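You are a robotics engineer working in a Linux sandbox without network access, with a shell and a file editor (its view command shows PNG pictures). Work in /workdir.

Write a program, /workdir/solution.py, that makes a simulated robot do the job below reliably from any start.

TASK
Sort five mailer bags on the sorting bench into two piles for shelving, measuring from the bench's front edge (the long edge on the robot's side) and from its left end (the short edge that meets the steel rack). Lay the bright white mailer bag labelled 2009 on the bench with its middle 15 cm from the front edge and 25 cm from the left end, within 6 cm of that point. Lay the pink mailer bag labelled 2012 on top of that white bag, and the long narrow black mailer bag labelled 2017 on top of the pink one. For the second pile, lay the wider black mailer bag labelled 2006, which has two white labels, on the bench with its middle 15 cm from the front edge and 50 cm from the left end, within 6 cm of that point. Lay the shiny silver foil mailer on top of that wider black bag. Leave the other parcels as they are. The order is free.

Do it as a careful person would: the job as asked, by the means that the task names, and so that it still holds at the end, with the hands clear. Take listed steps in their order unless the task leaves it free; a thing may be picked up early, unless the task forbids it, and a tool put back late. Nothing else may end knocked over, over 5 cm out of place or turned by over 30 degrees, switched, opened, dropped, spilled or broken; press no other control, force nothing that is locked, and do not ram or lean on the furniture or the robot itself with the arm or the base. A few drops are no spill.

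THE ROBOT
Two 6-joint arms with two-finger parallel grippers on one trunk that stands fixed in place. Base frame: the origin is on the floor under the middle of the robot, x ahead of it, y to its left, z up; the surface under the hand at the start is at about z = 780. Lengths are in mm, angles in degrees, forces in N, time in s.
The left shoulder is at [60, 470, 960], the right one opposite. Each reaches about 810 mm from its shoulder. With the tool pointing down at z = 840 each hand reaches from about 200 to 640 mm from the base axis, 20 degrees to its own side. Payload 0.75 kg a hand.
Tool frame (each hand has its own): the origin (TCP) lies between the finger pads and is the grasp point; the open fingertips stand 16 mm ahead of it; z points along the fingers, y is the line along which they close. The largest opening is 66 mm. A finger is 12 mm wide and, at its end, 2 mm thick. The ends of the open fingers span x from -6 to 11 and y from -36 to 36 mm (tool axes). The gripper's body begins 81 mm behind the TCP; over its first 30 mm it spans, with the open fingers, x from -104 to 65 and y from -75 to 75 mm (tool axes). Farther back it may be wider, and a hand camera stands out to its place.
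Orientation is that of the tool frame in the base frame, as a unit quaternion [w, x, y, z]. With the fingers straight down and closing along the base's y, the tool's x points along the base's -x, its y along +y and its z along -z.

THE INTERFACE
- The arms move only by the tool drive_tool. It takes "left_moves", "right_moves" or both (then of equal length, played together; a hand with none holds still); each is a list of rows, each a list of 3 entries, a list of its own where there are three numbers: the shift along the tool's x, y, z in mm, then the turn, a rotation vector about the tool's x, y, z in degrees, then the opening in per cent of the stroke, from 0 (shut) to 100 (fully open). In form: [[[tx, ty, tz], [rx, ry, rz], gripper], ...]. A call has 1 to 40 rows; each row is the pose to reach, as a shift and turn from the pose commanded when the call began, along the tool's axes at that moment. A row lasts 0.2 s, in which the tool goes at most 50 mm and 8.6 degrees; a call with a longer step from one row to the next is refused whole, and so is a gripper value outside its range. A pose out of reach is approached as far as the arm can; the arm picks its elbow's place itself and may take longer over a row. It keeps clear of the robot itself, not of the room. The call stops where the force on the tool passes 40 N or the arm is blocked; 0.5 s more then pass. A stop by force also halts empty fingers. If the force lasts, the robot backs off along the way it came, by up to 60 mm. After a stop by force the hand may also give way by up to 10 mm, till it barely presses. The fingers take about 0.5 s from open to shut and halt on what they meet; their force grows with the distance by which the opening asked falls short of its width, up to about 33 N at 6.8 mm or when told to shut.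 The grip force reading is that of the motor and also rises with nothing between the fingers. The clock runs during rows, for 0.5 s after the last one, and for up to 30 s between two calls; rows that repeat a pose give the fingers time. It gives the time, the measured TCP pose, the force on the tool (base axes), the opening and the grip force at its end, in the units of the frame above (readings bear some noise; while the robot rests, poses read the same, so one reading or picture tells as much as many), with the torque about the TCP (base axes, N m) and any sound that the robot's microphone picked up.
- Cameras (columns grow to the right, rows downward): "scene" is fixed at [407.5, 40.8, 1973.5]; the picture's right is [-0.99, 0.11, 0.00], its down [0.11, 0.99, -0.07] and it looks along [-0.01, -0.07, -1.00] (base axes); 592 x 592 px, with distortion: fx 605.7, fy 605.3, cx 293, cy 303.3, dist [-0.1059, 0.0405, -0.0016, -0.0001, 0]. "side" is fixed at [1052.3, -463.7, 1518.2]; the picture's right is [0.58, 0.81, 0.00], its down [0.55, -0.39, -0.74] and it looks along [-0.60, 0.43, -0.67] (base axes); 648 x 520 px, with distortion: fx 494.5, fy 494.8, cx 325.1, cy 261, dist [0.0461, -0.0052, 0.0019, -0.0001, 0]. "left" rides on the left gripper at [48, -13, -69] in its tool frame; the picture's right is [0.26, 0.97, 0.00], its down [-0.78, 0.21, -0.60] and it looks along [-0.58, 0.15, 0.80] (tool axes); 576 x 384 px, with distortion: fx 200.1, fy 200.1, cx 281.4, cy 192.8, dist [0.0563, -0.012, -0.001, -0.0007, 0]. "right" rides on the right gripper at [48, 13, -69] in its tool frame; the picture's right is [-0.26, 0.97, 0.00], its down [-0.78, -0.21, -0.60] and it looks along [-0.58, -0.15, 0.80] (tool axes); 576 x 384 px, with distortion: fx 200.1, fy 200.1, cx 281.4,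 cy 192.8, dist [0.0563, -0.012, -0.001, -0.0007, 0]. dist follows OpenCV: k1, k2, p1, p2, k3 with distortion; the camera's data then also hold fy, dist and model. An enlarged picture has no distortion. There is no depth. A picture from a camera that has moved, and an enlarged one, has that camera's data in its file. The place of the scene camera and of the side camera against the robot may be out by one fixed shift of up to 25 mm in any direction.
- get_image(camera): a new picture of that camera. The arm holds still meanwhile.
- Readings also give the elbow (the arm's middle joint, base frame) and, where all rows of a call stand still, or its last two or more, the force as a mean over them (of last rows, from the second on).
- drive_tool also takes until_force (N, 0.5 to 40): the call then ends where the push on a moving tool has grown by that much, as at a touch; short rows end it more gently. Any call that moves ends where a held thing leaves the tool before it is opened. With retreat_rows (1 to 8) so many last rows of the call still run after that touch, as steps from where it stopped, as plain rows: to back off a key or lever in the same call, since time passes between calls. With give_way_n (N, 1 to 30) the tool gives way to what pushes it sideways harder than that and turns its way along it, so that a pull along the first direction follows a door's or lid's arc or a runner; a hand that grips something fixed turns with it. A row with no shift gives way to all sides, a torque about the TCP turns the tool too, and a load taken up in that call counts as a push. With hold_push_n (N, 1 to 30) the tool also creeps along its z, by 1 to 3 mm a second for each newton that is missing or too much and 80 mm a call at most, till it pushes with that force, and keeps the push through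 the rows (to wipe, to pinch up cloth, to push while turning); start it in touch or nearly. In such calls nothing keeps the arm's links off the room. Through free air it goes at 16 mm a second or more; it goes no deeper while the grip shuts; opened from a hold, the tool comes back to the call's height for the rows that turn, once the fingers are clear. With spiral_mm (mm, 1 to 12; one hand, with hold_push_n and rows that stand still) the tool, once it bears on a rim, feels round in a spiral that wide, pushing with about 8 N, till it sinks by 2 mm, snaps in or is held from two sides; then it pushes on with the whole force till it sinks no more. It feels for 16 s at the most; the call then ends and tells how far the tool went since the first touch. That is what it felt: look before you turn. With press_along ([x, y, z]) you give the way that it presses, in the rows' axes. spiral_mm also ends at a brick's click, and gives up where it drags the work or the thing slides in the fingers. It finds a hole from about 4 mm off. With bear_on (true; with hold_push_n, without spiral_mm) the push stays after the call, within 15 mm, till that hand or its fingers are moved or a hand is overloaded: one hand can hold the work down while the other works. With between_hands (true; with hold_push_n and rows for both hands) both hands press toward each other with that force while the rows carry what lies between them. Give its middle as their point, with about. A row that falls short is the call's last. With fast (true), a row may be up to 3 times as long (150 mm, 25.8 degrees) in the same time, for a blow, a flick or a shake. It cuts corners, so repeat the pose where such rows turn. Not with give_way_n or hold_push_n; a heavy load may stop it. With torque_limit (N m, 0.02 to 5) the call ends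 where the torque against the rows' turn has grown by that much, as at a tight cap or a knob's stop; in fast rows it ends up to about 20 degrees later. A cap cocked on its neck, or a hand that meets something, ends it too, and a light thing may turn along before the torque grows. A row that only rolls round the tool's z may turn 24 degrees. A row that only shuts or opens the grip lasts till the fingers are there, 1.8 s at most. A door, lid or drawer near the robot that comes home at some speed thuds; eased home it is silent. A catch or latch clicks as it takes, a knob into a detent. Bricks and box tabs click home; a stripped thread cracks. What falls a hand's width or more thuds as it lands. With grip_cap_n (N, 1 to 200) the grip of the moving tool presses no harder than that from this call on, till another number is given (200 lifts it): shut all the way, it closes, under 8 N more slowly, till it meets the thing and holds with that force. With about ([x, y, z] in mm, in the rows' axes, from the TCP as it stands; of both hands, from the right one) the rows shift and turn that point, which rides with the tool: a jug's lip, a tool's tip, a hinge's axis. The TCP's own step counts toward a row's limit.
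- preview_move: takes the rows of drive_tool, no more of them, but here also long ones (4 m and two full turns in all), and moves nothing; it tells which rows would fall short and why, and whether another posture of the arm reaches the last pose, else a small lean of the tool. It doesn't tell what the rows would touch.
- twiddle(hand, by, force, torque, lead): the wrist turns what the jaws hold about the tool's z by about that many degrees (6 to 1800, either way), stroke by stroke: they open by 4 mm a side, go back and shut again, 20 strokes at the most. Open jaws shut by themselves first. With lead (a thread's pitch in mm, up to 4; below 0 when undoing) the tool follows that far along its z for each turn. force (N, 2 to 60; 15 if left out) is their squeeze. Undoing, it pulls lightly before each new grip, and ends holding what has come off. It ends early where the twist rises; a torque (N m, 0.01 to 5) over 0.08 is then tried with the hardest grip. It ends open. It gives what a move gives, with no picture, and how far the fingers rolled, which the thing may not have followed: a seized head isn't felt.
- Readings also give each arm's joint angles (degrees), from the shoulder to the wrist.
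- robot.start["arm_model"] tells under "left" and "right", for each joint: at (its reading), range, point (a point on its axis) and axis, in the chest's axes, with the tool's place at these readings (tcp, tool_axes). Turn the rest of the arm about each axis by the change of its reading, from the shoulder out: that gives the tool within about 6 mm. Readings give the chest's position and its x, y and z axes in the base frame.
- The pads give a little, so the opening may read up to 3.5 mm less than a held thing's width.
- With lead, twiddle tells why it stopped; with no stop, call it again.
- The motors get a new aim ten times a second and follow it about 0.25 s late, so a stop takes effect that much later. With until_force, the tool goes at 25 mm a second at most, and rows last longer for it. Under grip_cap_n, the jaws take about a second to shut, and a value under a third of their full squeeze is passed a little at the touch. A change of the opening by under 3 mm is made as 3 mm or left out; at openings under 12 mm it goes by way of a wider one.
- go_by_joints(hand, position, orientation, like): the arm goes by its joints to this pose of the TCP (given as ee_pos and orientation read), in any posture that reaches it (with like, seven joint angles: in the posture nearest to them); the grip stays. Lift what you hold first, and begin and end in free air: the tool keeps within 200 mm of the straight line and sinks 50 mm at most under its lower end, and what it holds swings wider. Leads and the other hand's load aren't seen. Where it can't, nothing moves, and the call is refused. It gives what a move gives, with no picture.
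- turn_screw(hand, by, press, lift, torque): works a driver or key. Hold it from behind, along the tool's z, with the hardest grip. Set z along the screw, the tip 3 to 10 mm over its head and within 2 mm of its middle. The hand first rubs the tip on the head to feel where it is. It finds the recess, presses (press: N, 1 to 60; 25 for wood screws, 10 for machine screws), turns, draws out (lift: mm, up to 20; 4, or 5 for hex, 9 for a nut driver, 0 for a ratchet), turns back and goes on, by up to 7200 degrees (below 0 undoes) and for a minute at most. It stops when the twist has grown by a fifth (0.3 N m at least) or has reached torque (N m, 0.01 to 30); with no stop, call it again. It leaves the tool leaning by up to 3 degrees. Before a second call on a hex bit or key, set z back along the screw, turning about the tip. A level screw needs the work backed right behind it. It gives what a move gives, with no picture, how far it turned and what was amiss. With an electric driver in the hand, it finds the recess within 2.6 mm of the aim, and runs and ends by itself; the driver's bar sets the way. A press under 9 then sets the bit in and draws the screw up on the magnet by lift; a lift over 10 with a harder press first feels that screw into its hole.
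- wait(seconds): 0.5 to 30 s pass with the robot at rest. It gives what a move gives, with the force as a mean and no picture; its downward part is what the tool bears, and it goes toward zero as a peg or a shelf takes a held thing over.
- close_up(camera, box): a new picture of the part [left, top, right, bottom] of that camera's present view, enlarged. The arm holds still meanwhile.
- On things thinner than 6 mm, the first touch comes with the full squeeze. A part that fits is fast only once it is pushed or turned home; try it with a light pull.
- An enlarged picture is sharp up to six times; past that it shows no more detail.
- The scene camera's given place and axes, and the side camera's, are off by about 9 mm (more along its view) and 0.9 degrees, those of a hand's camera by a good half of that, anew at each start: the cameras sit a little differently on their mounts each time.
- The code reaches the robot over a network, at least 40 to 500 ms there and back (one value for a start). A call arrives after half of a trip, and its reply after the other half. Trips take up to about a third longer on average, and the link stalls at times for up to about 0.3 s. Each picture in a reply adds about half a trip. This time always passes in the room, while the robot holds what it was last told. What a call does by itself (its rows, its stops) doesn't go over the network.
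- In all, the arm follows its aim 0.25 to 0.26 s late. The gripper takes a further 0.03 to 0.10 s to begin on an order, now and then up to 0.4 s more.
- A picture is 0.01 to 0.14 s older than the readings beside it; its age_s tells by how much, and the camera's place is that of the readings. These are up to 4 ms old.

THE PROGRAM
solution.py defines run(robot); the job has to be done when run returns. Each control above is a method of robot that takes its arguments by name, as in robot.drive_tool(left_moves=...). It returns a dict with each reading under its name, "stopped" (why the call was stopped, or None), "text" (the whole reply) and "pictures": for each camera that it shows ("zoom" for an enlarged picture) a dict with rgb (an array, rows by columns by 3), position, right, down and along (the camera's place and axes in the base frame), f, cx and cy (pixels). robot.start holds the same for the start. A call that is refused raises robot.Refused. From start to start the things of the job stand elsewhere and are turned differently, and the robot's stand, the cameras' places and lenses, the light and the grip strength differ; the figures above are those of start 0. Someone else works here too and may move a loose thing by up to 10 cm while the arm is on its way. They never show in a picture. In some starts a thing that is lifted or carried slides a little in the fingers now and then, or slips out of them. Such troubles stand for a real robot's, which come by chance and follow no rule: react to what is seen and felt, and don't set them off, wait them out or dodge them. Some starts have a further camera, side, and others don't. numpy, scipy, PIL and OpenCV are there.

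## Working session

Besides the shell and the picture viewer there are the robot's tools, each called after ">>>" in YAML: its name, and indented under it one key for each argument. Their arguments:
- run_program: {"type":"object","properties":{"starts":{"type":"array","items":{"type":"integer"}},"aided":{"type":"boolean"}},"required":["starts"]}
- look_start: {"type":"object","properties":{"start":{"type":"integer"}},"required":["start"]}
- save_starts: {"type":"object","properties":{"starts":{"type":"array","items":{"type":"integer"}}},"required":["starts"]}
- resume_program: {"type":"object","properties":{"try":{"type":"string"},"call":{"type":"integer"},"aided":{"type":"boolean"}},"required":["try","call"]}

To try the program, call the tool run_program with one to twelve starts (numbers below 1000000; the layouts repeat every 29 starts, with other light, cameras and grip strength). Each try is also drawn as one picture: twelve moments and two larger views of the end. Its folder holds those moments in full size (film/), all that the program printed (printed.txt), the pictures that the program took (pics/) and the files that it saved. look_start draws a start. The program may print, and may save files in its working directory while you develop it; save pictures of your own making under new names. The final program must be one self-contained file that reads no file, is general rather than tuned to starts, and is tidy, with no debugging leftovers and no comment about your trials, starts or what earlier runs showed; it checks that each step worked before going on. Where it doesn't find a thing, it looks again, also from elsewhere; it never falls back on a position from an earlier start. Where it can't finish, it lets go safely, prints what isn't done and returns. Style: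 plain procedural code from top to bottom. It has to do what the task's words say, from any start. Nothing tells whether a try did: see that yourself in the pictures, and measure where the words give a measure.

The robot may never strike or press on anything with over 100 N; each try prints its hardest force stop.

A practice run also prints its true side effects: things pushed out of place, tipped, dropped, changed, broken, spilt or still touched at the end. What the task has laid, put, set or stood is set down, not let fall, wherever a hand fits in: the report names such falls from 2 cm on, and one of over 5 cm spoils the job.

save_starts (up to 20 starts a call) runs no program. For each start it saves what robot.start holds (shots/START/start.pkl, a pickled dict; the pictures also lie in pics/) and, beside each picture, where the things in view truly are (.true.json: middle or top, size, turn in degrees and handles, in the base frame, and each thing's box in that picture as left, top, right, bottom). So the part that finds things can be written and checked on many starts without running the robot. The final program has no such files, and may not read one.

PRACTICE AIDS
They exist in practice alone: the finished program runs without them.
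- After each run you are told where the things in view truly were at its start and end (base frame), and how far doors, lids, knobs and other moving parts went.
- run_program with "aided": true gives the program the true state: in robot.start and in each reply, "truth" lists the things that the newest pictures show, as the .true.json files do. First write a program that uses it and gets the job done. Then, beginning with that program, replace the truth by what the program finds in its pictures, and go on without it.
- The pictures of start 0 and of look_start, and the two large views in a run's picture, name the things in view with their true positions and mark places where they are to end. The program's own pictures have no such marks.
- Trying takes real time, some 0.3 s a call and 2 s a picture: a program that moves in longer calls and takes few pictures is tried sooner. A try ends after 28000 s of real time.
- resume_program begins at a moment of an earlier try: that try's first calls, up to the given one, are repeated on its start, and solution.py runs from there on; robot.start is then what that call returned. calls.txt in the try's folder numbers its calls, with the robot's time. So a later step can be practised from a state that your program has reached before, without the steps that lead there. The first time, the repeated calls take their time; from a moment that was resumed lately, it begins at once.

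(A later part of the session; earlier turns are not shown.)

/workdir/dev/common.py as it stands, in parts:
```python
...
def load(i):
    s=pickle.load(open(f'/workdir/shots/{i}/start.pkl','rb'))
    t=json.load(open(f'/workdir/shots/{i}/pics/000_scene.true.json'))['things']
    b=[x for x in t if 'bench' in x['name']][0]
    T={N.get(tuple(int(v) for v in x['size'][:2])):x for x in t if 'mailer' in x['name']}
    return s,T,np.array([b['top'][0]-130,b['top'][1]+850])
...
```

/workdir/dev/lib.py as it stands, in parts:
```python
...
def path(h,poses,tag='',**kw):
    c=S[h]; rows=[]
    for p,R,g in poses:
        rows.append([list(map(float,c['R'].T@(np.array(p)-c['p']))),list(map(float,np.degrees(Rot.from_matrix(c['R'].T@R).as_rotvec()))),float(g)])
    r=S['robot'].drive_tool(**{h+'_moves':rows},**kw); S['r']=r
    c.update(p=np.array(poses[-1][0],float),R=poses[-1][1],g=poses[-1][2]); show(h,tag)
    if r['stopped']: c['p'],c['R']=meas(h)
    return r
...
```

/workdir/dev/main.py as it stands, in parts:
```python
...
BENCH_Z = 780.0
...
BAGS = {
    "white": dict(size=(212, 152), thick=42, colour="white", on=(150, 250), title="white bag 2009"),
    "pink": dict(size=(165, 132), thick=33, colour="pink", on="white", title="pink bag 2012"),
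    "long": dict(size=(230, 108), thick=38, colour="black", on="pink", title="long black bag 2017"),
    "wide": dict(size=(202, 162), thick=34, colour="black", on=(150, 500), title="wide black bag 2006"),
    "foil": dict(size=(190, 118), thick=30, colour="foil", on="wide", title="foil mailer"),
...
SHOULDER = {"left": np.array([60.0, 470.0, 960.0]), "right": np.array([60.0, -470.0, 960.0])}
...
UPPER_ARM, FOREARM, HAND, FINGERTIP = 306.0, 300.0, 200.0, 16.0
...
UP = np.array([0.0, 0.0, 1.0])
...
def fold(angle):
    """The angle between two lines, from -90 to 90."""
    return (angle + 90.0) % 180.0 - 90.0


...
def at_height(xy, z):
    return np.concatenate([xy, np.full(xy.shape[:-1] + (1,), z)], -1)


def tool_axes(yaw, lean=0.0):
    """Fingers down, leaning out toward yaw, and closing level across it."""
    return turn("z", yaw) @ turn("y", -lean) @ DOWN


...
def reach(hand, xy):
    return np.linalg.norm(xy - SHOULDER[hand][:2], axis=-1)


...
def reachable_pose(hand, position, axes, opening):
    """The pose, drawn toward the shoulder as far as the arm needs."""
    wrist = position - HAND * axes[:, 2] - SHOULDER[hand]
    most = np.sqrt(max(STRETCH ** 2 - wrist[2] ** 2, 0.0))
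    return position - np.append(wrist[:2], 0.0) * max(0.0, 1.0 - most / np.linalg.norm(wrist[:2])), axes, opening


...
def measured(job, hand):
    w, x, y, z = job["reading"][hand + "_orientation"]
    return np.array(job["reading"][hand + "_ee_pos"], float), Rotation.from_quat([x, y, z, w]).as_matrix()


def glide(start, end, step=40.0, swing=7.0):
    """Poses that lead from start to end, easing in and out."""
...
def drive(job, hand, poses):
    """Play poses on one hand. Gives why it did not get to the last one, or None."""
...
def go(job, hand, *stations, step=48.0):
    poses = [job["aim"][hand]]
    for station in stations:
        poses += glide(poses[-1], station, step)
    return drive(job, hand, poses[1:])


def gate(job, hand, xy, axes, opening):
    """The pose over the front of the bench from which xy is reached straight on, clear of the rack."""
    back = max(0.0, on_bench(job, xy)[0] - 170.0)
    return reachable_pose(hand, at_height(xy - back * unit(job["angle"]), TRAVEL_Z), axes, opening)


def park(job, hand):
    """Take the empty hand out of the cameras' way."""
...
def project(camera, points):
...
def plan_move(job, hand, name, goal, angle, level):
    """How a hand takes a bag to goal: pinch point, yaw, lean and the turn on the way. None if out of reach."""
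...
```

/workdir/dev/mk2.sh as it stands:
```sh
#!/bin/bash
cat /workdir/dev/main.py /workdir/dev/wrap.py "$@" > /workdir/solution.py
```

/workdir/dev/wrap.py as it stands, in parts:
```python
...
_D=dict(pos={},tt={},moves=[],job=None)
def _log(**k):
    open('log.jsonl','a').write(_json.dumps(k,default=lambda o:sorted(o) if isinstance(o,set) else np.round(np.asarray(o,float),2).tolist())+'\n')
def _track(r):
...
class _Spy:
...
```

```bash
cd /workdir && cat > dev/exp1.py <<'EOF'

# ======== release experiment ========
from PIL import Image as _Im
STRATS={
 'p100':dict(low=6,rel=0,op=100),
 'p35':dict(low=6,rel=0,op=35),
 'r60':dict(low=6,rel=18,op=60),
 'r100':dict(low=6,rel=18,op=100),
 'h60':dict(low=20,rel=0,op=60),
}
def _tb(n): return np.array(_D['pos'][n],float)
def _cycle(job,hand,name,goal,angle,level,sn,k):
    S=STRATS[sn]; R=job['robot']; _D['cur']=name
    b=job['bags'][name]; t=_tb(name); b['at']=t[:2]; b['level']=34. if t[2]-780>36 else 0.
    move=plan_move(job,hand,name,goal,angle,level)
    if not move: return 'noplan'
    axes,pinch,end_axes=move['axes'],move['pinch'],move['end_axes']
    tips=BENCH_Z-FINGERTIP*axes[2,2]
    go(job,hand,reachable_pose(hand,at_height(pinch,tips+120),axes,100))
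    bottom=tips+np.interp(reach(hand,pinch),(330,560),(6,1)); z=bottom+0.85*b['level']
    for _ in range(4):
        go(job,hand,(at_height(pinch,z),axes,100),step=25.)
        d=min(2.5*(12.5-job['reading'][hand+'_contact_force'][2]),z-bottom+5)
        if d<3: break
        z-=d
    pressed=job['aim'][hand][0]; carry=tips+(100 if level or b['level'] else 30)
    al=lambda xy,f: reachable_pose(hand,at_height(xy,carry+np.interp(reach(hand,xy),(360,690),(15,45))),f,0)
    lifted,arrived=al(pinch,axes),al(move['place'],end_axes)
    lowered=(at_height(move['place'],tips+level+S['low']),end_axes,0)
    poses=[(pressed+0.3*(r%2)*UP,axes,0) for r in range(3)]
    poses+=glide(poses[-1],lifted)+glide(lifted,arrived)+glide(arrived,lowered,30.)
    if S['rel']: poses+=[lowered,(lowered[0]+S['rel']/2*UP,end_axes,0),(lowered[0]+S['rel']*UP,end_axes,0)]
    tr=drive(job,hand,poses)
    b['angle']+=move['spin']; job['order']=[o for o in job['order'] if o!=name]+[name]
    st=lambda: dict(bag=_tb(name),p=job['reading'][hand+'_ee_pos'],F=job['reading'][hand+'_contact_force'],op=job['reading'][hand+'_opening'])
    a=st()
    drive(job,hand,[(*job['aim'][hand][:2],S['op'])]); c=st()
    pic=k%10==0
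    if pic: _Im.fromarray(R.get_image(camera=hand)['pictures'][hand]['rgb']).save(f'n{k}_{name}_{sn}_0.png')
    p,ax,o=job['aim'][hand]
    go(job,hand,reachable_pose(hand,p-40*ax[:,2]+45*UP,ax,o),step=25.); e=st()
    ride=not tr and e['bag'][2]-c['bag'][2]>10
    if pic: _Im.fromarray(R.get_image(camera=hand)['pictures'][hand]['rgb']).save(f'n{k}_{name}_{sn}_1.png')
    fix=[]
    if ride:
        _Im.fromarray(R.get_image(camera=hand)['pictures'][hand]['rgb']).save(f'ride{k}_{name}_{sn}_h.png')
        if 'side' in R.start['pictures']:
            q=project(R.start['pictures']['side'],np.array(e['p'])-[0,0,10]); box=[int(q[0]-55),int(q[1]-45),int(q[0]+55),int(q[1]+45)]
            _Im.fromarray(R.close_up(camera='side',box=box)['pictures']['zoom']['rgb']).save(f'ride{k}_{name}_{sn}_s.png')
        for o in (100 if S['op']<100 else 50,20,100):
            drive(job,hand,[(*job['aim'][hand][:2],o)]); fix.append((o,round(_tb(name)[2]-c['bag'][2])))
    b['at']=_tb(name)[:2]; b['level']=level
    _log(ev='rel',k=k,name=name,level=level,s=sn,tr=tr,a=a,c=c,e=e,goal=goal,ride=bool(ride),fix=fix,hand=hand)
    return sn+':'+name[:2]+str(fix) if ride else '!' if tr else '.'
def run(robot):
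    _track(robot.start); R=_Spy(robot)
    DIM={'white':83,'pink':103,'long':0,'wide':87,'foil':0}
    job=dict(robot=R,reading=robot.start,aim={},shift=np.zeros(3),order=list(BAGS),set_down=set(),tries=dict.fromkeys(BAGS,0),bags={})
    for h in SHOULDER: job['aim'][h]=(*measured(job,h),100)
    for h in SHOULDER: park(job,h)
    R.get_image(camera='scene')
    job['corner']=_D['c0']; job['angle']=0.
    for n in BAGS:
        t=_D['tt'][n]; job['bags'][n]=dict(at=_tb(n)[:2],angle=fold(t['yaw']+DIM[n]),level=0.)
    rng=np.random.default_rng(int(abs(_tb('white')[0]*7+_tb('foil')[0]*13+robot.start['left_ee_pos'][0]*10)))
    T=job['corner']+[150,-500]; out=[]; names=list(STRATS); k=0
    go(job,'right',gate(job,'right',T,tool_axes(30.),100))
    for rnd in range(9):
        for name,goal,lv in (('wide',T+rng.uniform(-25,25,2),0.),('foil',None,34.),('foil',T+[10,-215]+rng.uniform(-15,15,2),0.)):
            if goal is None: goal=_tb('wide')[:2]
            if k%len(names)==0: order=rng.permutation(names)
            out.append(_cycle(job,'right',name,goal,fold(job['bags']['wide']['angle']) if rnd else 90.,lv,order[k%len(names)],k)); k+=1
    print(' '.join(out))
EOF
dev/mk2.sh dev/exp1.py; python3 -c "
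import sys; sys.path.insert(0,'dev')
from common import load
s,T,c0=load(6); print(T['wide']); print([ (i,'side' in load(i)[0]['pictures']) for i in range(16)])"
```

```text
{'name': 'mailer bag', 'centre': [379.0, -301.0, 803.0], 'size': [176.0, 217.0, 46.0], 'yaw': 0.0, 'tilt': 0, 'foot_top_z': [780.0, 826.0], 'box': [371, 317, 471, 409]}
[(0, True), (1, True), (2, True), (3, True), (4, True), (5, True), (6, True), (7, True), (8, True), (9, True), (10, True), (11, True), (12, True), (13, True), (14, True), (15, True)]
```

>>> run_program:
  starts: [0,1,2,3,4,5,6,8,14,19,21,24]
  aided: true

```text
start 0: the program ran to its end; ended at 362 s after 185 calls; force stops 0; side effects: none; picture: runs/018_start0/film.png
truly, at the start (base frame, mm): mailer bag middle [625.0, 263.0, 807.0], turned 90.0 degrees; sorting bench front top [365.0, -450.0, 780.0], turned -90.0 degrees; mailer bag middle [618.0, 68.0, 800.0], turned -90.0 degrees; mailer bag middle [665.0, -131.0, 805.0], turned -179.0 degrees; mailer bag middle [379.0, -301.0, 803.0], turned 0.0 degrees; foil mailer middle [599.0, -306.0, 799.0], turned -10.0 degrees; parcel box middle [740.0, 680.0, 1179.0], turned -92.0 degrees
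truly, at the end (base frame, mm): mailer bag middle [625.0, 263.0, 807.0], turned 90.0 degrees; sorting bench front top [365.0, -450.0, 780.0], turned -90.0 degrees; mailer bag middle [618.0, 68.0, 800.0], turned -90.0 degrees; mailer bag middle [665.0, -131.0, 805.0], turned -179.0 degrees; mailer bag middle [400.0, -318.0, 797.0]; foil mailer middle [410.0, -312.0, 833.0]; parcel box middle [600.0, -475.0, 815.0], turned -84.0 degrees; parcel box middle [610.0, -615.0, 810.0], turned -94.0 degrees
truly, parts that move: flat kitchen scale tare button slides from 0 (shut) to 2 (open) mm: -0 at the start, -0 to -0 on the way, -0 at the end
. . . . . p35:fo[(100, -2), (20, -4), (100, -4)] . . . . . . . . . . . . . . p35:fo[(100, 6), (20, 4), (100, 3)] . . . . . .

start 1: the program ran to its end; ended at 359 s after 181 calls; force stops 0; side effects: mailer was dropped, not set down; foil mailer was let fall 6 cm into its place; picture: runs/018_start1/film.png
truly, at the start (base frame, mm): mailer bag middle [622.0, 178.0, 807.0], turned -90.0 degrees; sorting bench front top [365.0, -550.0, 780.0], turned -90.0 degrees; mailer bag middle [635.0, -69.0, 800.0], turned -98.0 degrees; mailer bag middle [683.0, -242.0, 805.0], turned 1.0 degrees; mailer bag middle [379.0, -401.0, 803.0], turned 0.0 degrees; foil mailer middle [601.0, -390.0, 799.0], turned 0.0 degrees; parcel box middle [600.0, -575.0, 815.0], turned -84.0 degrees; parcel box middle [740.0, 580.0, 1179.0], turned -92.0 degrees
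truly, at the end (base frame, mm): mailer bag middle [622.0, 178.0, 807.0], turned -90.0 degrees; sorting bench front top [365.0, -550.0, 780.0], turned -90.0 degrees; mailer bag middle [635.0, -69.0, 800.0], turned -98.0 degrees; mailer bag middle [683.0, -242.0, 805.0], turned 1.0 degrees; mailer bag middle [378.0, -409.0, 795.0]; foil mailer middle [394.0, -412.0, 822.0]; parcel box middle [600.0, -575.0, 815.0], turned -84.0 degrees; parcel box middle [610.0, -715.0, 810.0], turned -94.0 degrees
truly, parts that move: flat kitchen scale tare button slides from 0 (shut) to 2 (open) mm: -0 at the start, -0 to -0 on the way, -0 at the end
. . . . . . . . . . . . . . . . . . . . . . p35:fo[(100, -7), (20, -8), (100, -8)] . . . .

start 2: the program ran to its end; ended at 413 s after 184 calls; force stops 0; side effects: none; picture: runs/018_start2/film.png
truly, at the start (base frame, mm): mailer bag middle [580.0, 355.0, 807.0], turned 93.0 degrees; sorting bench front top [315.0, -400.0, 780.0], turned -90.0 degrees; mailer bag middle [568.0, 118.0, 800.0], turned -90.0 degrees; mailer bag middle [553.0, -57.0, 805.0], turned -175.0 degrees; mailer bag middle [329.0, -251.0, 803.0], turned 0.0 degrees; foil mailer middle [585.0, -238.0, 799.0], turned -174.0 degrees; parcel box middle [690.0, 730.0, 1179.0], turned -92.0 degrees
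truly, at the end (base frame, mm): mailer bag middle [580.0, 355.0, 807.0], turned 93.0 degrees; sorting bench front top [315.0, -400.0, 780.0], turned -90.0 degrees; mailer bag middle [568.0, 118.0, 800.0], turned -90.0 degrees; mailer bag middle [563.0, -59.0, 805.0], turned -175.0 degrees; mailer bag middle [364.0, -240.0, 796.0]; foil mailer middle [353.0, -253.0, 825.0]; parcel box middle [550.0, -425.0, 815.0], turned -84.0 degrees; parcel box middle [560.0, -565.0, 810.0], turned -94.0 degrees
truly, parts that move: flat kitchen scale tare button slides from 0 (shut) to 2 (open) mm: -0 at the start, -0 to -0 on the way, -0 at the end
. . . . . p35:fo[(100, 5), (20, 5), (100, 5)] . . . . . . . ! . . . . . . . . . . . . .

start 3: the program ran to its end; ended at 394 s after 193 calls; force stops 0; side effects: mailer was dropped, not set down; mailer bag was let fall 7 cm into its place; picture: runs/018_start3/film.png
truly, at the start (base frame, mm): mailer bag middle [622.0, 278.0, 807.0], turned -90.0 degrees; sorting bench front top [365.0, -450.0, 780.0], turned -90.0 degrees; mailer bag middle [633.0, 82.0, 800.0], turned 99.0 degrees; mailer bag middle [616.0, -124.0, 805.0], turned 0.0 degrees; mailer bag middle [379.0, -301.0, 803.0], turned 0.0 degrees; foil mailer middle [602.0, -302.0, 799.0], turned 174.0 degrees; parcel box middle [600.0, -475.0, 815.0], turned -84.0 degrees; parcel box middle [740.0, 680.0, 1179.0], turned -92.0 degrees
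truly, at the end (base frame, mm): mailer bag middle [622.0, 278.0, 807.0], turned -90.0 degrees; sorting bench front top [365.0, -450.0, 780.0], turned -90.0 degrees; mailer bag middle [633.0, 82.0, 800.0], turned 99.0 degrees; mailer bag middle [616.0, -123.0, 805.0], turned -1.0 degrees; mailer bag middle [399.0, -203.0, 795.0]; foil mailer middle [399.0, -311.0, 809.0]; parcel box middle [600.0, -475.0, 815.0], turned -84.0 degrees; parcel box middle [610.0, -615.0, 810.0], turned -94.0 degrees
truly, parts that move: flat kitchen scale tare button slides from 0 (shut) to 2 (open) mm: -0 at the start, -0 to -0 on the way, -0 at the end
r100:wi[(50, -2), (20, -2), (100, -2)] . p35:fo[(100, 3), (20, 3), (100, 3)] . . . . . . . . p35:fo[(100, 11), (20, 10), (100, 8)] . . . . . p35:fo[(100, 9), (20, 8), (100, 5)] . . . . . . . . .

start 4: the program ran to its end; ended at 391 s after 188 calls; force stops 0; side effects: foil mailer was let fall 5 cm into its place; picture: runs/018_start4/film.png
truly, at the start (base frame, mm): mailer bag middle [622.0, 278.0, 807.0], turned -90.0 degrees; sorting bench front top [365.0, -450.0, 780.0], turned -90.0 degrees; mailer bag middle [610.0, 75.0, 800.0], turned -90.0 degrees; mailer bag middle [616.0, -124.0, 805.0], turned 0.0 degrees; mailer bag middle [411.0, -315.0, 803.0], turned 180.0 degrees; foil mailer middle [629.0, -270.0, 799.0], turned 177.0 degrees; parcel box middle [600.0, -475.0, 815.0], turned -84.0 degrees; parcel box middle [740.0, 680.0, 1179.0], turned -92.0 degrees
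truly, at the end (base frame, mm): mailer bag middle [622.0, 278.0, 807.0], turned -90.0 degrees; sorting bench front top [365.0, -450.0, 780.0], turned -90.0 degrees; mailer bag middle [610.0, 75.0, 800.0], turned -90.0 degrees; mailer bag middle [617.0, -124.0, 805.0], turned 0.0 degrees; mailer bag middle [390.0, -323.0, 795.0]; foil mailer middle [401.0, -321.0, 830.0]; parcel box middle [600.0, -475.0, 815.0], turned -84.0 degrees; parcel box middle [610.0, -615.0, 810.0], turned -94.0 degrees
truly, parts that move: flat kitchen scale tare button slides from 0 (shut) to 2 (open) mm: -0 at the start, -0 to -0 on the way, -0 at the end
. . . . . . . . p35:fo[(100, 6), (20, 6), (100, 6)] . . . . . . . . . . p100:fo[(50, 5), (20, 4), (100, 4)] . ! . p35:fo[(100, 3), (20, 1), (100, 1)] . . .

start 5: the program ran to its end; ended at 394 s after 189 calls; force stops 0; side effects: none; picture: runs/018_start5/film.png
truly, at the start (base frame, mm): mailer bag middle [620.0, 258.0, 807.0], turned -85.0 degrees; sorting bench front top [365.0, -450.0, 780.0], turned -90.0 degrees; mailer bag middle [613.0, 42.0, 800.0], turned 0.0 degrees; mailer bag middle [616.0, -124.0, 805.0], turned 0.0 degrees; mailer bag middle [370.0, -307.0, 803.0], turned 89.0 degrees; foil mailer middle [601.0, -290.0, 799.0], turned 0.0 degrees; parcel box middle [740.0, 680.0, 1179.0], turned -92.0 degrees
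truly, at the end (base frame, mm): mailer bag middle [620.0, 258.0, 807.0], turned -85.0 degrees; sorting bench front top [365.0, -450.0, 780.0], turned -90.0 degrees; mailer bag middle [613.0, 42.0, 800.0], turned 0.0 degrees; mailer bag middle [616.0, -124.0, 805.0], turned 0.0 degrees; mailer bag middle [396.0, -318.0, 795.0]; foil mailer middle [423.0, -299.0, 827.0]; parcel box middle [600.0, -475.0, 815.0], turned -84.0 degrees; parcel box middle [610.0, -615.0, 810.0], turned -94.0 degrees
truly, parts that move: flat kitchen scale tare button slides from 0 (shut) to 2 (open) mm: -0 at the start, -0 to -0 on the way, -0 at the end
. . . . p35:fo[(100, -3), (20, -3), (100, -3)] . p35:wi[(100, -2), (20, -3), (100, -3)] . . . . . . . . . . . ! . . . . . . . .

start 6: the program ran to its end; ended at 363 s after 189 calls; force stops 0; side effects: none; picture: runs/018_start6/film.png
truly, at the start (base frame, mm): mailer bag middle [598.0, 289.0, 807.0], turned 103.0 degrees; sorting bench front top [365.0, -450.0, 780.0], turned -90.0 degrees; mailer bag middle [631.0, 55.0, 800.0], turned 1.0 degrees; mailer bag middle [677.0, -136.0, 805.0], turned -180.0 degrees; mailer bag middle [379.0, -301.0, 803.0], turned 0.0 degrees; foil mailer middle [623.0, -304.0, 799.0], turned 178.0 degrees; parcel box middle [740.0, 680.0, 1179.0], turned -92.0 degrees
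truly, at the end (base frame, mm): mailer bag middle [598.0, 289.0, 807.0], turned 103.0 degrees; sorting bench front top [365.0, -450.0, 780.0], turned -90.0 degrees; mailer bag middle [631.0, 55.0, 800.0], turned 1.0 degrees; mailer bag middle [677.0, -136.0, 805.0], turned -180.0 degrees; mailer bag middle [384.0, -292.0, 796.0]; foil mailer middle [383.0, -294.0, 828.0]; parcel box middle [600.0, -475.0, 815.0], turned -84.0 degrees; parcel box middle [610.0, -615.0, 810.0], turned -94.0 degrees
truly, parts that move: flat kitchen scale tare button slides from 0 (shut) to 2 (open) mm: -0 at the start, -0 to -0 on the way, -0 at the end
. . . . . . . . . . . . . p35:fo[(100, 2), (20, -1), (100, -1)] . . . . . . . . . p100:fo[(50, 8), (20, 7), (100, 7)] . . .

start 8: the program ran to its end; ended at 400 s after 178 calls; force stops 0; side effects: none; picture: runs/018_start8/film.png
truly, at the start (base frame, mm): mailer bag middle [592.0, 309.0, 807.0], turned 99.0 degrees; sorting bench front top [365.0, -450.0, 780.0], turned -90.0 degrees; mailer bag middle [631.0, 58.0, 800.0], turned -87.0 degrees; mailer bag middle [643.0, -129.0, 805.0], turned -164.0 degrees; mailer bag middle [391.0, -300.0, 803.0], turned -178.0 degrees; foil mailer middle [601.0, -290.0, 799.0], turned 0.0 degrees; parcel box middle [600.0, -475.0, 815.0], turned -84.0 degrees; parcel box middle [740.0, 680.0, 1179.0], turned -92.0 degrees
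truly, at the end (base frame, mm): mailer bag middle [592.0, 309.0, 807.0], turned 99.0 degrees; sorting bench front top [365.0, -450.0, 780.0], turned -90.0 degrees; mailer bag middle [631.0, 58.0, 800.0], turned -87.0 degrees; mailer bag middle [643.0, -129.0, 805.0], turned -164.0 degrees; mailer bag middle [396.0, -306.0, 796.0]; foil mailer middle [391.0, -307.0, 832.0]; parcel box middle [600.0, -475.0, 815.0], turned -84.0 degrees; parcel box middle [610.0, -615.0, 810.0], turned -94.0 degrees
truly, parts that move: flat kitchen scale tare button slides from 0 (shut) to 2 (open) mm: -0 at the start, -0 to -0 on the way, -0 at the end
. . . . . . . . . . . . . . . . . . . p35:fo[(100, -12), (20, -15), (100, -15)] . ! . . . . .

start 14: the program ran to its end; ended at 387 s after 188 calls; force stops 0; side effects: mailer is still touched; picture: runs/018_start14/film.png
truly, at the start (base frame, mm): mailer bag middle [553.0, 329.0, 807.0], turned -81.0 degrees; sorting bench front top [315.0, -400.0, 780.0], turned -90.0 degrees; mailer bag middle [577.0, 117.0, 800.0], turned 83.0 degrees; mailer bag middle [552.0, -59.0, 805.0], turned 6.0 degrees; mailer bag middle [329.0, -251.0, 803.0], turned 0.0 degrees; foil mailer middle [551.0, -240.0, 799.0], turned 0.0 degrees; parcel box middle [550.0, -425.0, 815.0], turned -84.0 degrees
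truly, at the end (base frame, mm): mailer bag middle [553.0, 329.0, 807.0], turned -81.0 degrees; sorting bench front top [315.0, -400.0, 780.0], turned -90.0 degrees; mailer bag middle [593.0, 138.0, 800.0], turned 69.0 degrees; mailer bag middle [573.0, -5.0, 805.0], turned -24.0 degrees; mailer bag middle [270.0, -289.0, 796.0]; foil mailer middle [351.0, -269.0, 811.0]; parcel box middle [550.0, -425.0, 815.0], turned -84.0 degrees; parcel box middle [560.0, -565.0, 810.0], turned -94.0 degrees
. ! . . . . . p100:fo[(50, 1), (20, 1), (100, 1)] p35:fo[(100, -3), (20, -5), (100, -5)] . . . . . . . . . . . . . . . . . .

start 19: the program ran to its end; ended at 391 s after 164 calls; force stops 0; side effects: foil mailer was let fall 4 cm into its place; picture: runs/018_start19/film.png
truly, at the start (base frame, mm): mailer bag middle [618.0, 323.0, 807.0], turned -86.0 degrees; sorting bench front top [365.0, -450.0, 780.0], turned -90.0 degrees; mailer bag middle [630.0, 105.0, 800.0], turned -13.0 degrees; mailer bag middle [650.0, -108.0, 805.0], turned 176.0 degrees; mailer bag middle [379.0, -301.0, 803.0], turned 0.0 degrees; foil mailer middle [601.0, -290.0, 799.0], turned 0.0 degrees; parcel box middle [740.0, 680.0, 1179.0], turned -92.0 degrees
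truly, at the end (base frame, mm): mailer bag middle [618.0, 323.0, 807.0], turned -86.0 degrees; sorting bench front top [365.0, -450.0, 780.0], turned -90.0 degrees; mailer bag middle [630.0, 105.0, 800.0], turned -13.0 degrees; mailer bag middle [650.0, -108.0, 805.0], turned 176.0 degrees; mailer bag middle [394.0, -107.0, 796.0]; foil mailer middle [377.0, -322.0, 796.0]; parcel box middle [600.0, -475.0, 815.0], turned -84.0 degrees; parcel box middle [610.0, -615.0, 810.0], turned -94.0 degrees
truly, parts that move: flat kitchen scale tare button slides from 0 (shut) to 2 (open) mm: -0 at the start, -0 to -0 on the way, -0 at the end
. . . . . . . . . . . . . ! . . ! . . . . . . . . ! .

start 21: the program ran to its end; ended at 360 s after 174 calls; force stops 0; side effects: none; picture: runs/018_start21/film.png
truly, at the start (base frame, mm): mailer bag middle [617.0, 304.0, 807.0], turned -84.0 degrees; sorting bench front top [365.0, -450.0, 780.0], turned -90.0 degrees; mailer bag middle [618.0, 68.0, 800.0], turned -90.0 degrees; mailer bag middle [615.0, -139.0, 805.0], turned -177.0 degrees; mailer bag middle [363.0, -258.0, 803.0], turned -95.0 degrees; foil mailer middle [628.0, -294.0, 799.0], turned -170.0 degrees
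truly, at the end (base frame, mm): mailer bag middle [617.0, 304.0, 807.0], turned -84.0 degrees; sorting bench front top [365.0, -450.0, 780.0], turned -90.0 degrees; mailer bag middle [618.0, 68.0, 800.0], turned -90.0 degrees; mailer bag middle [651.0, -146.0, 805.0], turned -179.0 degrees; mailer bag middle [391.0, -315.0, 796.0]; foil mailer middle [407.0, -315.0, 831.0]; parcel box middle [600.0, -475.0, 815.0], turned -84.0 degrees; parcel box middle [610.0, -615.0, 810.0], turned -94.0 degrees
truly, parts that move: flat kitchen scale tare button slides from 0 (shut) to 2 (open) mm: -0 at the start, -0 to -0 on the way, -0 at the end
. . . . . . . . . . . . . . . . . . . . . . . . r100:wi[(50, 0), (20, 0), (100, 0)] . .

start 24: the program ran to its end; ended at 426 s after 188 calls; force stops 0; side effects: none; picture: runs/018_start24/film.png
truly, at the start (base frame, mm): mailer bag middle [576.0, 367.0, 807.0], turned 81.0 degrees; sorting bench front top [315.0, -400.0, 780.0], turned -90.0 degrees; mailer bag middle [568.0, 118.0, 800.0], turned -90.0 degrees; mailer bag middle [592.0, -67.0, 805.0], turned 174.0 degrees; mailer bag middle [331.0, -198.0, 803.0], turned -7.0 degrees; foil mailer middle [585.0, -222.0, 799.0], turned -175.0 degrees; parcel box middle [550.0, -425.0, 815.0], turned -84.0 degrees
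truly, at the end (base frame, mm): mailer bag middle [576.0, 367.0, 807.0], turned 81.0 degrees; sorting bench front top [315.0, -400.0, 780.0], turned -90.0 degrees; mailer bag middle [568.0, 118.0, 800.0], turned -90.0 degrees; mailer bag middle [592.0, -67.0, 805.0], turned 174.0 degrees; mailer bag middle [355.0, -262.0, 796.0]; foil mailer middle [363.0, -263.0, 833.0]; parcel box middle [550.0, -425.0, 815.0], turned -84.0 degrees; parcel box middle [560.0, -565.0, 810.0], turned -94.0 degrees
truly, parts that move: flat kitchen scale tare button slides from 0 (shut) to 2 (open) mm: -0 at the start, -0 to -0 on the way, -0 at the end
! . . . . . ! . p35:fo[(100, 3), (20, 3), (100, 3)] . . . . . . . . . . . . . . . ! . .
```

```bash
cd /workdir && cat > dev/rel.py <<'EOF'
import sys,json,glob,numpy as np,collections
G=collections.defaultdict(list)
for d in sorted(glob.glob(sys.argv[1])):
    for l in open(d+'/log.jsonl'):
        e=json.loads(l)
        if e['ev']=='rel' and not e['tr']: G[(e['s'],e['name'] if 'n' in sys.argv[2] else '',(e['level']>0) if 'l' in sys.argv[2] else '')].append(e)
for k in sorted(G):
    L=G[k]; A=lambda f:np.array([f(e) for e in L]); ok=~A(lambda e:e['ride'])
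    drag=A(lambda e:np.array(e['e']['bag'][:2])-e['a']['bag'][:2])[ok]; dn=np.linalg.norm(drag,axis=1)
    fall=A(lambda e:e['a']['bag'][2]-e['e']['bag'][2])[ok]
    print(f"{str(k):28s} n{len(L):3d} ride {(~ok).sum():2d} | F {np.median(A(lambda e:e['a']['F'][2])):4.1f} tcp-bag {np.median(A(lambda e:e['a']['p'][2]-e['a']['bag'][2])):4.1f} sink {np.median(A(lambda e:e['a']['p'][2]-e['c']['p'][2])):4.1f} | drag mean {drag.mean(0).round()} med {np.median(dn):4.1f} p90 {np.percentile(dn,90):4.1f} max {dn.max():4.1f} | fall med {np.median(fall):4.1f} max {fall.max():4.1f}")
EOF
python3 dev/rel.py 'runs/018_*' x; echo; python3 dev/rel.py 'runs/018_*' nl; ls runs/018_*/ride* | head -50; cat dev/sheet2.py
```

```text
('h60', '', '')              n 64 ride  0 | F  5.8 tcp-bag 12.6 sink  1.1 | drag mean [-3. -2.] med  5.0 p90 13.0 max 28.3 | fall med  3.0 max 36.0
('p100', '', '')             n 62 ride  3 | F 10.4 tcp-bag  8.6 sink  1.8 | drag mean [-6. -4.] med  8.5 p90 23.2 max 50.4 | fall med  2.0 max 22.0
('p35', '', '')              n 60 ride 15 | F  9.8 tcp-bag  3.2 sink  1.4 | drag mean [-3. -4.] med  7.2 p90 13.7 max 27.3 | fall med  1.0 max 22.0
('r100', '', '')             n 65 ride  2 | F -4.0 tcp-bag  1.7 sink -0.4 | drag mean [-3. -3.] med  9.1 p90 20.9 max 71.3 | fall med  3.0 max 29.0
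('r60', '', '')              n 62 ride  0 | F -2.6 tcp-bag  7.0 sink -0.3 | drag mean [-1. -3.] med  5.8 p90 13.6 max 16.2 | fall med  2.0 max 24.0

('h60', 'foil', False)       n 15 ride  0 | F 10.1 tcp-bag -6.0 sink  0.9 | drag mean [-6. -2.] med  5.0 p90 16.1 max 28.3 | fall med -2.0 max 20.0
('h60', 'foil', True)        n 22 ride  0 | F  5.3 tcp-bag  8.1 sink  1.0 | drag mean [-3. -2.] med  8.0 p90 13.6 max 18.1 | fall med 14.5 max 36.0
('h60', 'wide', False)       n 27 ride  0 | F  5.9 tcp-bag 18.6 sink  1.3 | drag mean [-2. -2.] med  3.2 p90  8.0 max 10.8 | fall med  2.0 max  9.0
('p100', 'foil', False)      n 18 ride  1 | F 11.2 tcp-bag -3.6 sink  1.6 | drag mean [-5. -3.] med 12.0 p90 22.4 max 27.0 | fall med  1.0 max 13.0
('p100', 'foil', True)       n 20 ride  2 | F  6.3 tcp-bag  4.2 sink  2.0 | drag mean [-4. -3.] med  8.4 p90 19.4 max 26.5 | fall med  5.0 max 22.0
('p100', 'wide', False)      n 24 ride  0 | F 13.8 tcp-bag 12.6 sink  2.7 | drag mean [-9. -5.] med  7.4 p90 22.4 max 50.4 | fall med  1.0 max  4.0
('p35', 'foil', False)       n 25 ride 10 | F 14.2 tcp-bag -3.6 sink  1.5 | drag mean [-5. -7.] med 11.7 p90 22.1 max 27.3 | fall med -2.0 max 10.0
('p35', 'foil', True)        n 21 ride  4 | F  6.1 tcp-bag  4.3 sink  1.2 | drag mean [-2. -3.] med  6.4 p90 10.3 max 10.4 | fall med  5.0 max 22.0
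('p35', 'wide', False)       n 14 ride  1 | F 12.8 tcp-bag 11.7 sink  1.1 | drag mean [-3. -4.] med  6.4 p90  9.0 max 11.7 | fall med  1.0 max  5.0
('r100', 'foil', False)      n 28 ride  0 | F -2.8 tcp-bag -5.6 sink -0.3 | drag mean [-2. -2.] med  8.7 p90 16.7 max 21.0 | fall med -1.5 max 19.0
('r100', 'foil', True)       n 26 ride  0 | F -5.7 tcp-bag  2.8 sink -0.5 | drag mean [-3. -2.] med  9.3 p90 21.2 max 71.3 | fall med  9.5 max 29.0
('r100', 'wide', False)      n 11 ride  2 | F  1.5 tcp-bag 12.3 sink -0.3 | drag mean [-4. -5.] med  9.1 p90 27.6 max 29.5 | fall med  2.0 max  4.0
('r60', 'foil', False)       n 22 ride  0 | F -6.2 tcp-bag -4.8 sink -0.2 | drag mean [-1. -3.] med  6.7 p90 13.0 max 15.3 | fall med -0.5 max 10.0
('r60', 'foil', True)        n 14 ride  0 | F -5.8 tcp-bag  2.7 sink -0.7 | drag mean [ 1. -2.] med  6.0 p90 15.2 max 16.2 | fall med  4.5 max 24.0
('r60', 'wide', False)       n 26 ride  0 | F  1.4 tcp-bag 13.4 sink -0.3 | drag mean [-1. -3.] med  3.6 p90 13.3 max 14.4 | fall med  1.0 max  4.0
runs/018_start0/ride20_foil_p35_h.png
runs/018_start0/ride20_foil_p35_s.png
runs/018_start0/ride5_foil_p35_h.png
runs/018_start0/ride5_foil_p35_s.png
runs/018_start1/ride22_foil_p35_h.png
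runs/018_start1/ride22_foil_p35_s.png
runs/018_start14/ride7_foil_p100_h.png
runs/018_start14/ride7_foil_p100_s.png
runs/018_start14/ride8_foil_p35_h.png
runs/018_start14/ride8_foil_p35_s.png
runs/018_start2/ride5_foil_p35_h.png
runs/018_start2/ride5_foil_p35_s.png
runs/018_start21/ride24_wide_r100_h.png
runs/018_start21/ride24_wide_r100_s.png
runs/018_start24/ride8_foil_p35_h.png
runs/018_start24/ride8_foil_p35_s.png
runs/018_start3/ride0_wide_r100_h.png
runs/018_start3/ride0_wide_r100_s.png
runs/018_start3/ride11_foil_p35_h.png
runs/018_start3/ride11_foil_p35_s.png
runs/018_start3/ride17_foil_p35_h.png
runs/018_start3/ride17_foil_p35_s.png
runs/018_start3/ride2_foil_p35_h.png
runs/018_start3/ride2_foil_p35_s.png
runs/018_start4/ride19_foil_p100_h.png
runs/018_start4/ride19_foil_p100_s.png
runs/018_start4/ride23_foil_p35_h.png
runs/018_start4/ride23_foil_p35_s.png
runs/018_start4/ride8_foil_p35_h.png
runs/018_start4/ride8_foil_p35_s.png
runs/018_start5/ride4_foil_p35_h.png
runs/018_start5/ride4_foil_p35_s.png
runs/018_start5/ride6_wide_p35_h.png
runs/018_start5/ride6_wide_p35_s.png
runs/018_start6/ride13_foil_p35_h.png
runs/018_start6/ride13_foil_p35_s.png
runs/018_start6/ride23_foil_p100_h.png
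runs/018_start6/ride23_foil_p100_s.png
runs/018_start8/ride19_foil_p35_h.png
runs/018_start8/ride19_foil_p35_s.png
import sys,cv2,numpy as np
fs=sys.argv[1:]
ims=[cv2.imread(f) for f in fs]
ims=[cv2.resize(i,(592,592)) for i in ims]
while len(ims)%3: ims.append(np.zeros_like(ims[0]))
cv2.imwrite('/workdir/dev/sheet.png',np.vstack([np.hstack(ims[i:i+3]) for i in range(0,len(ims),3)]))
```

```bash
cd /workdir && python3 dev/sheet2.py runs/018_start3/ride0_wide_r100_h.png runs/018_start21/ride24_wide_r100_h.png runs/018_start6/ride23_foil_p100_h.png runs/018_start3/ride0_wide_r100_s.png runs/018_start21/ride24_wide_r100_s.png runs/018_start6/ride23_foil_p100_s.png; python3 - <<'EOF'
import json,numpy as np
R=lambda v:','.join(f'{x:.0f}' for x in v)
for s in (0,6):
    prev=None
    for l in open(f'/workdir/runs/018_start{s}/log.jsonl'):
        e=json.loads(l)
        if e['ev']=='drive' and e['g']==0: pr=prev
        if e['ev']=='drive': prev=e
        if e['ev']=='rel' and e['k']<10: print(e['k'],e['name'],e['s'],e['level'],'press',R(pr['p']),'F',R(pr['F']),'bag',R(pr['bag']['centre']),'| op',e['a']['op'],'tcp',R(e['a']['p']),'bag',R(e['a']['bag']),'>',R(e['e']['bag']))
EOF
```

```text
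0 wide h60 0.0 press 383,-298,810 F 5,1,14 bag 380,-300,797 | op 2.4 tcp 407,-72,815 bag 405,-74,800 > 402,-77,796
1 foil r100 34.0 press 600,-305,802 F 7,2,12 bag 548,-305,796 | op 4.1 tcp 405,-74,838 bag 400,-117,839 > 410,-122,831
2 foil p35 0.0 press 411,-118,832 F 5,5,11 bag 411,-124,822 | op 5.7 tcp 398,-307,806 bag 397,-308,801 > 393,-309,796
3 wide p100 0.0 press 406,-76,805 F 4,5,12 bag 403,-77,796 | op 7.6 tcp 415,-103,806 bag 408,-104,797 > 402,-110,795
4 foil r60 34.0 press 394,-309,800 F -0,0,12 bag 394,-308,795 | op 6.5 tcp 407,-106,836 bag 403,-103,832 > 402,-106,831
5 foil p35 0.0 press 403,-105,819 F 5,5,12 bag 402,-108,827 | op 7.6 tcp 391,-296,805 bag 388,-302,806 > 380,-308,867
6 wide h60 0.0 press 390,-125,805 F 4,2,13 bag 390,-125,796 | op 5.9 tcp 371,-98,813 bag 366,-100,797 > 364,-103,795
7 foil p100 34.0 press 373,-279,800 F 1,2,13 bag 372,-280,799 | op 7.6 tcp 371,-96,836 bag 368,-95,833 > 368,-100,832
8 foil r60 0.0 press 369,-98,817 F 1,4,12 bag 373,-99,829 | op 9.7 tcp 408,-315,813 bag 410,-318,823 > 405,-321,830
9 wide r100 0.0 press 403,-322,809 F 6,2,16 bag 400,-322,796 | op 10.0 tcp 399,-81,810 bag 393,-79,798 > 395,-81,797
0 wide p100 0.0 press 382,-300,808 F 3,3,14 bag 381,-301,799 | op 0.2 tcp 382,-68,809 bag 374,-68,799 > 328,-82,796
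1 foil h60 34.0 press 624,-303,803 F -11,-2,12 bag 626,-305,799 | op 1.6 tcp 334,-77,849 bag 339,-84,831 > 335,-86,829
2 foil r100 0.0 press 334,-85,824 F 0,0,13 bag 335,-88,824 | op 7.4 tcp 404,-300,806 bag 404,-298,804 > 398,-298,801
3 wide p35 0.0 press 329,-89,806 F -0,1,14 bag 330,-88,796 | op 2.3 tcp 372,-75,807 bag 371,-73,798 > 369,-76,796
4 foil r60 34.0 press 420,-295,802 F 1,2,12 bag 419,-293,795 | op 6.9 tcp 373,-73,839 bag 378,-76,830 > 373,-77,830
5 foil h60 0.0 press 372,-76,815 F 0,0,13 bag 370,-78,827 | op 9.4 tcp 408,-323,818 bag 406,-323,829 > 397,-323,831
6 wide r60 0.0 press 405,-319,807 F 1,1,20 bag 403,-320,796 | op 9.7 tcp 368,-104,810 bag 371,-109,799 > 371,-110,796
7 foil r100 34.0 press 366,-112,809 F 2,3,12 bag 361,-115,826 | op 8.5 tcp 372,-108,834 bag 368,-112,847 > 365,-115,829
8 foil p100 0.0 press 366,-114,809 F 3,3,13 bag 359,-116,825 | op 7.1 tcp 394,-323,808 bag 384,-325,824 > 396,-326,827
9 wide p35 0.0 press 412,-320,807 F 3,2,17 bag 410,-320,796 | op 3.7 tcp 417,-101,811 bag 419,-105,798 > 414,-109,797
```

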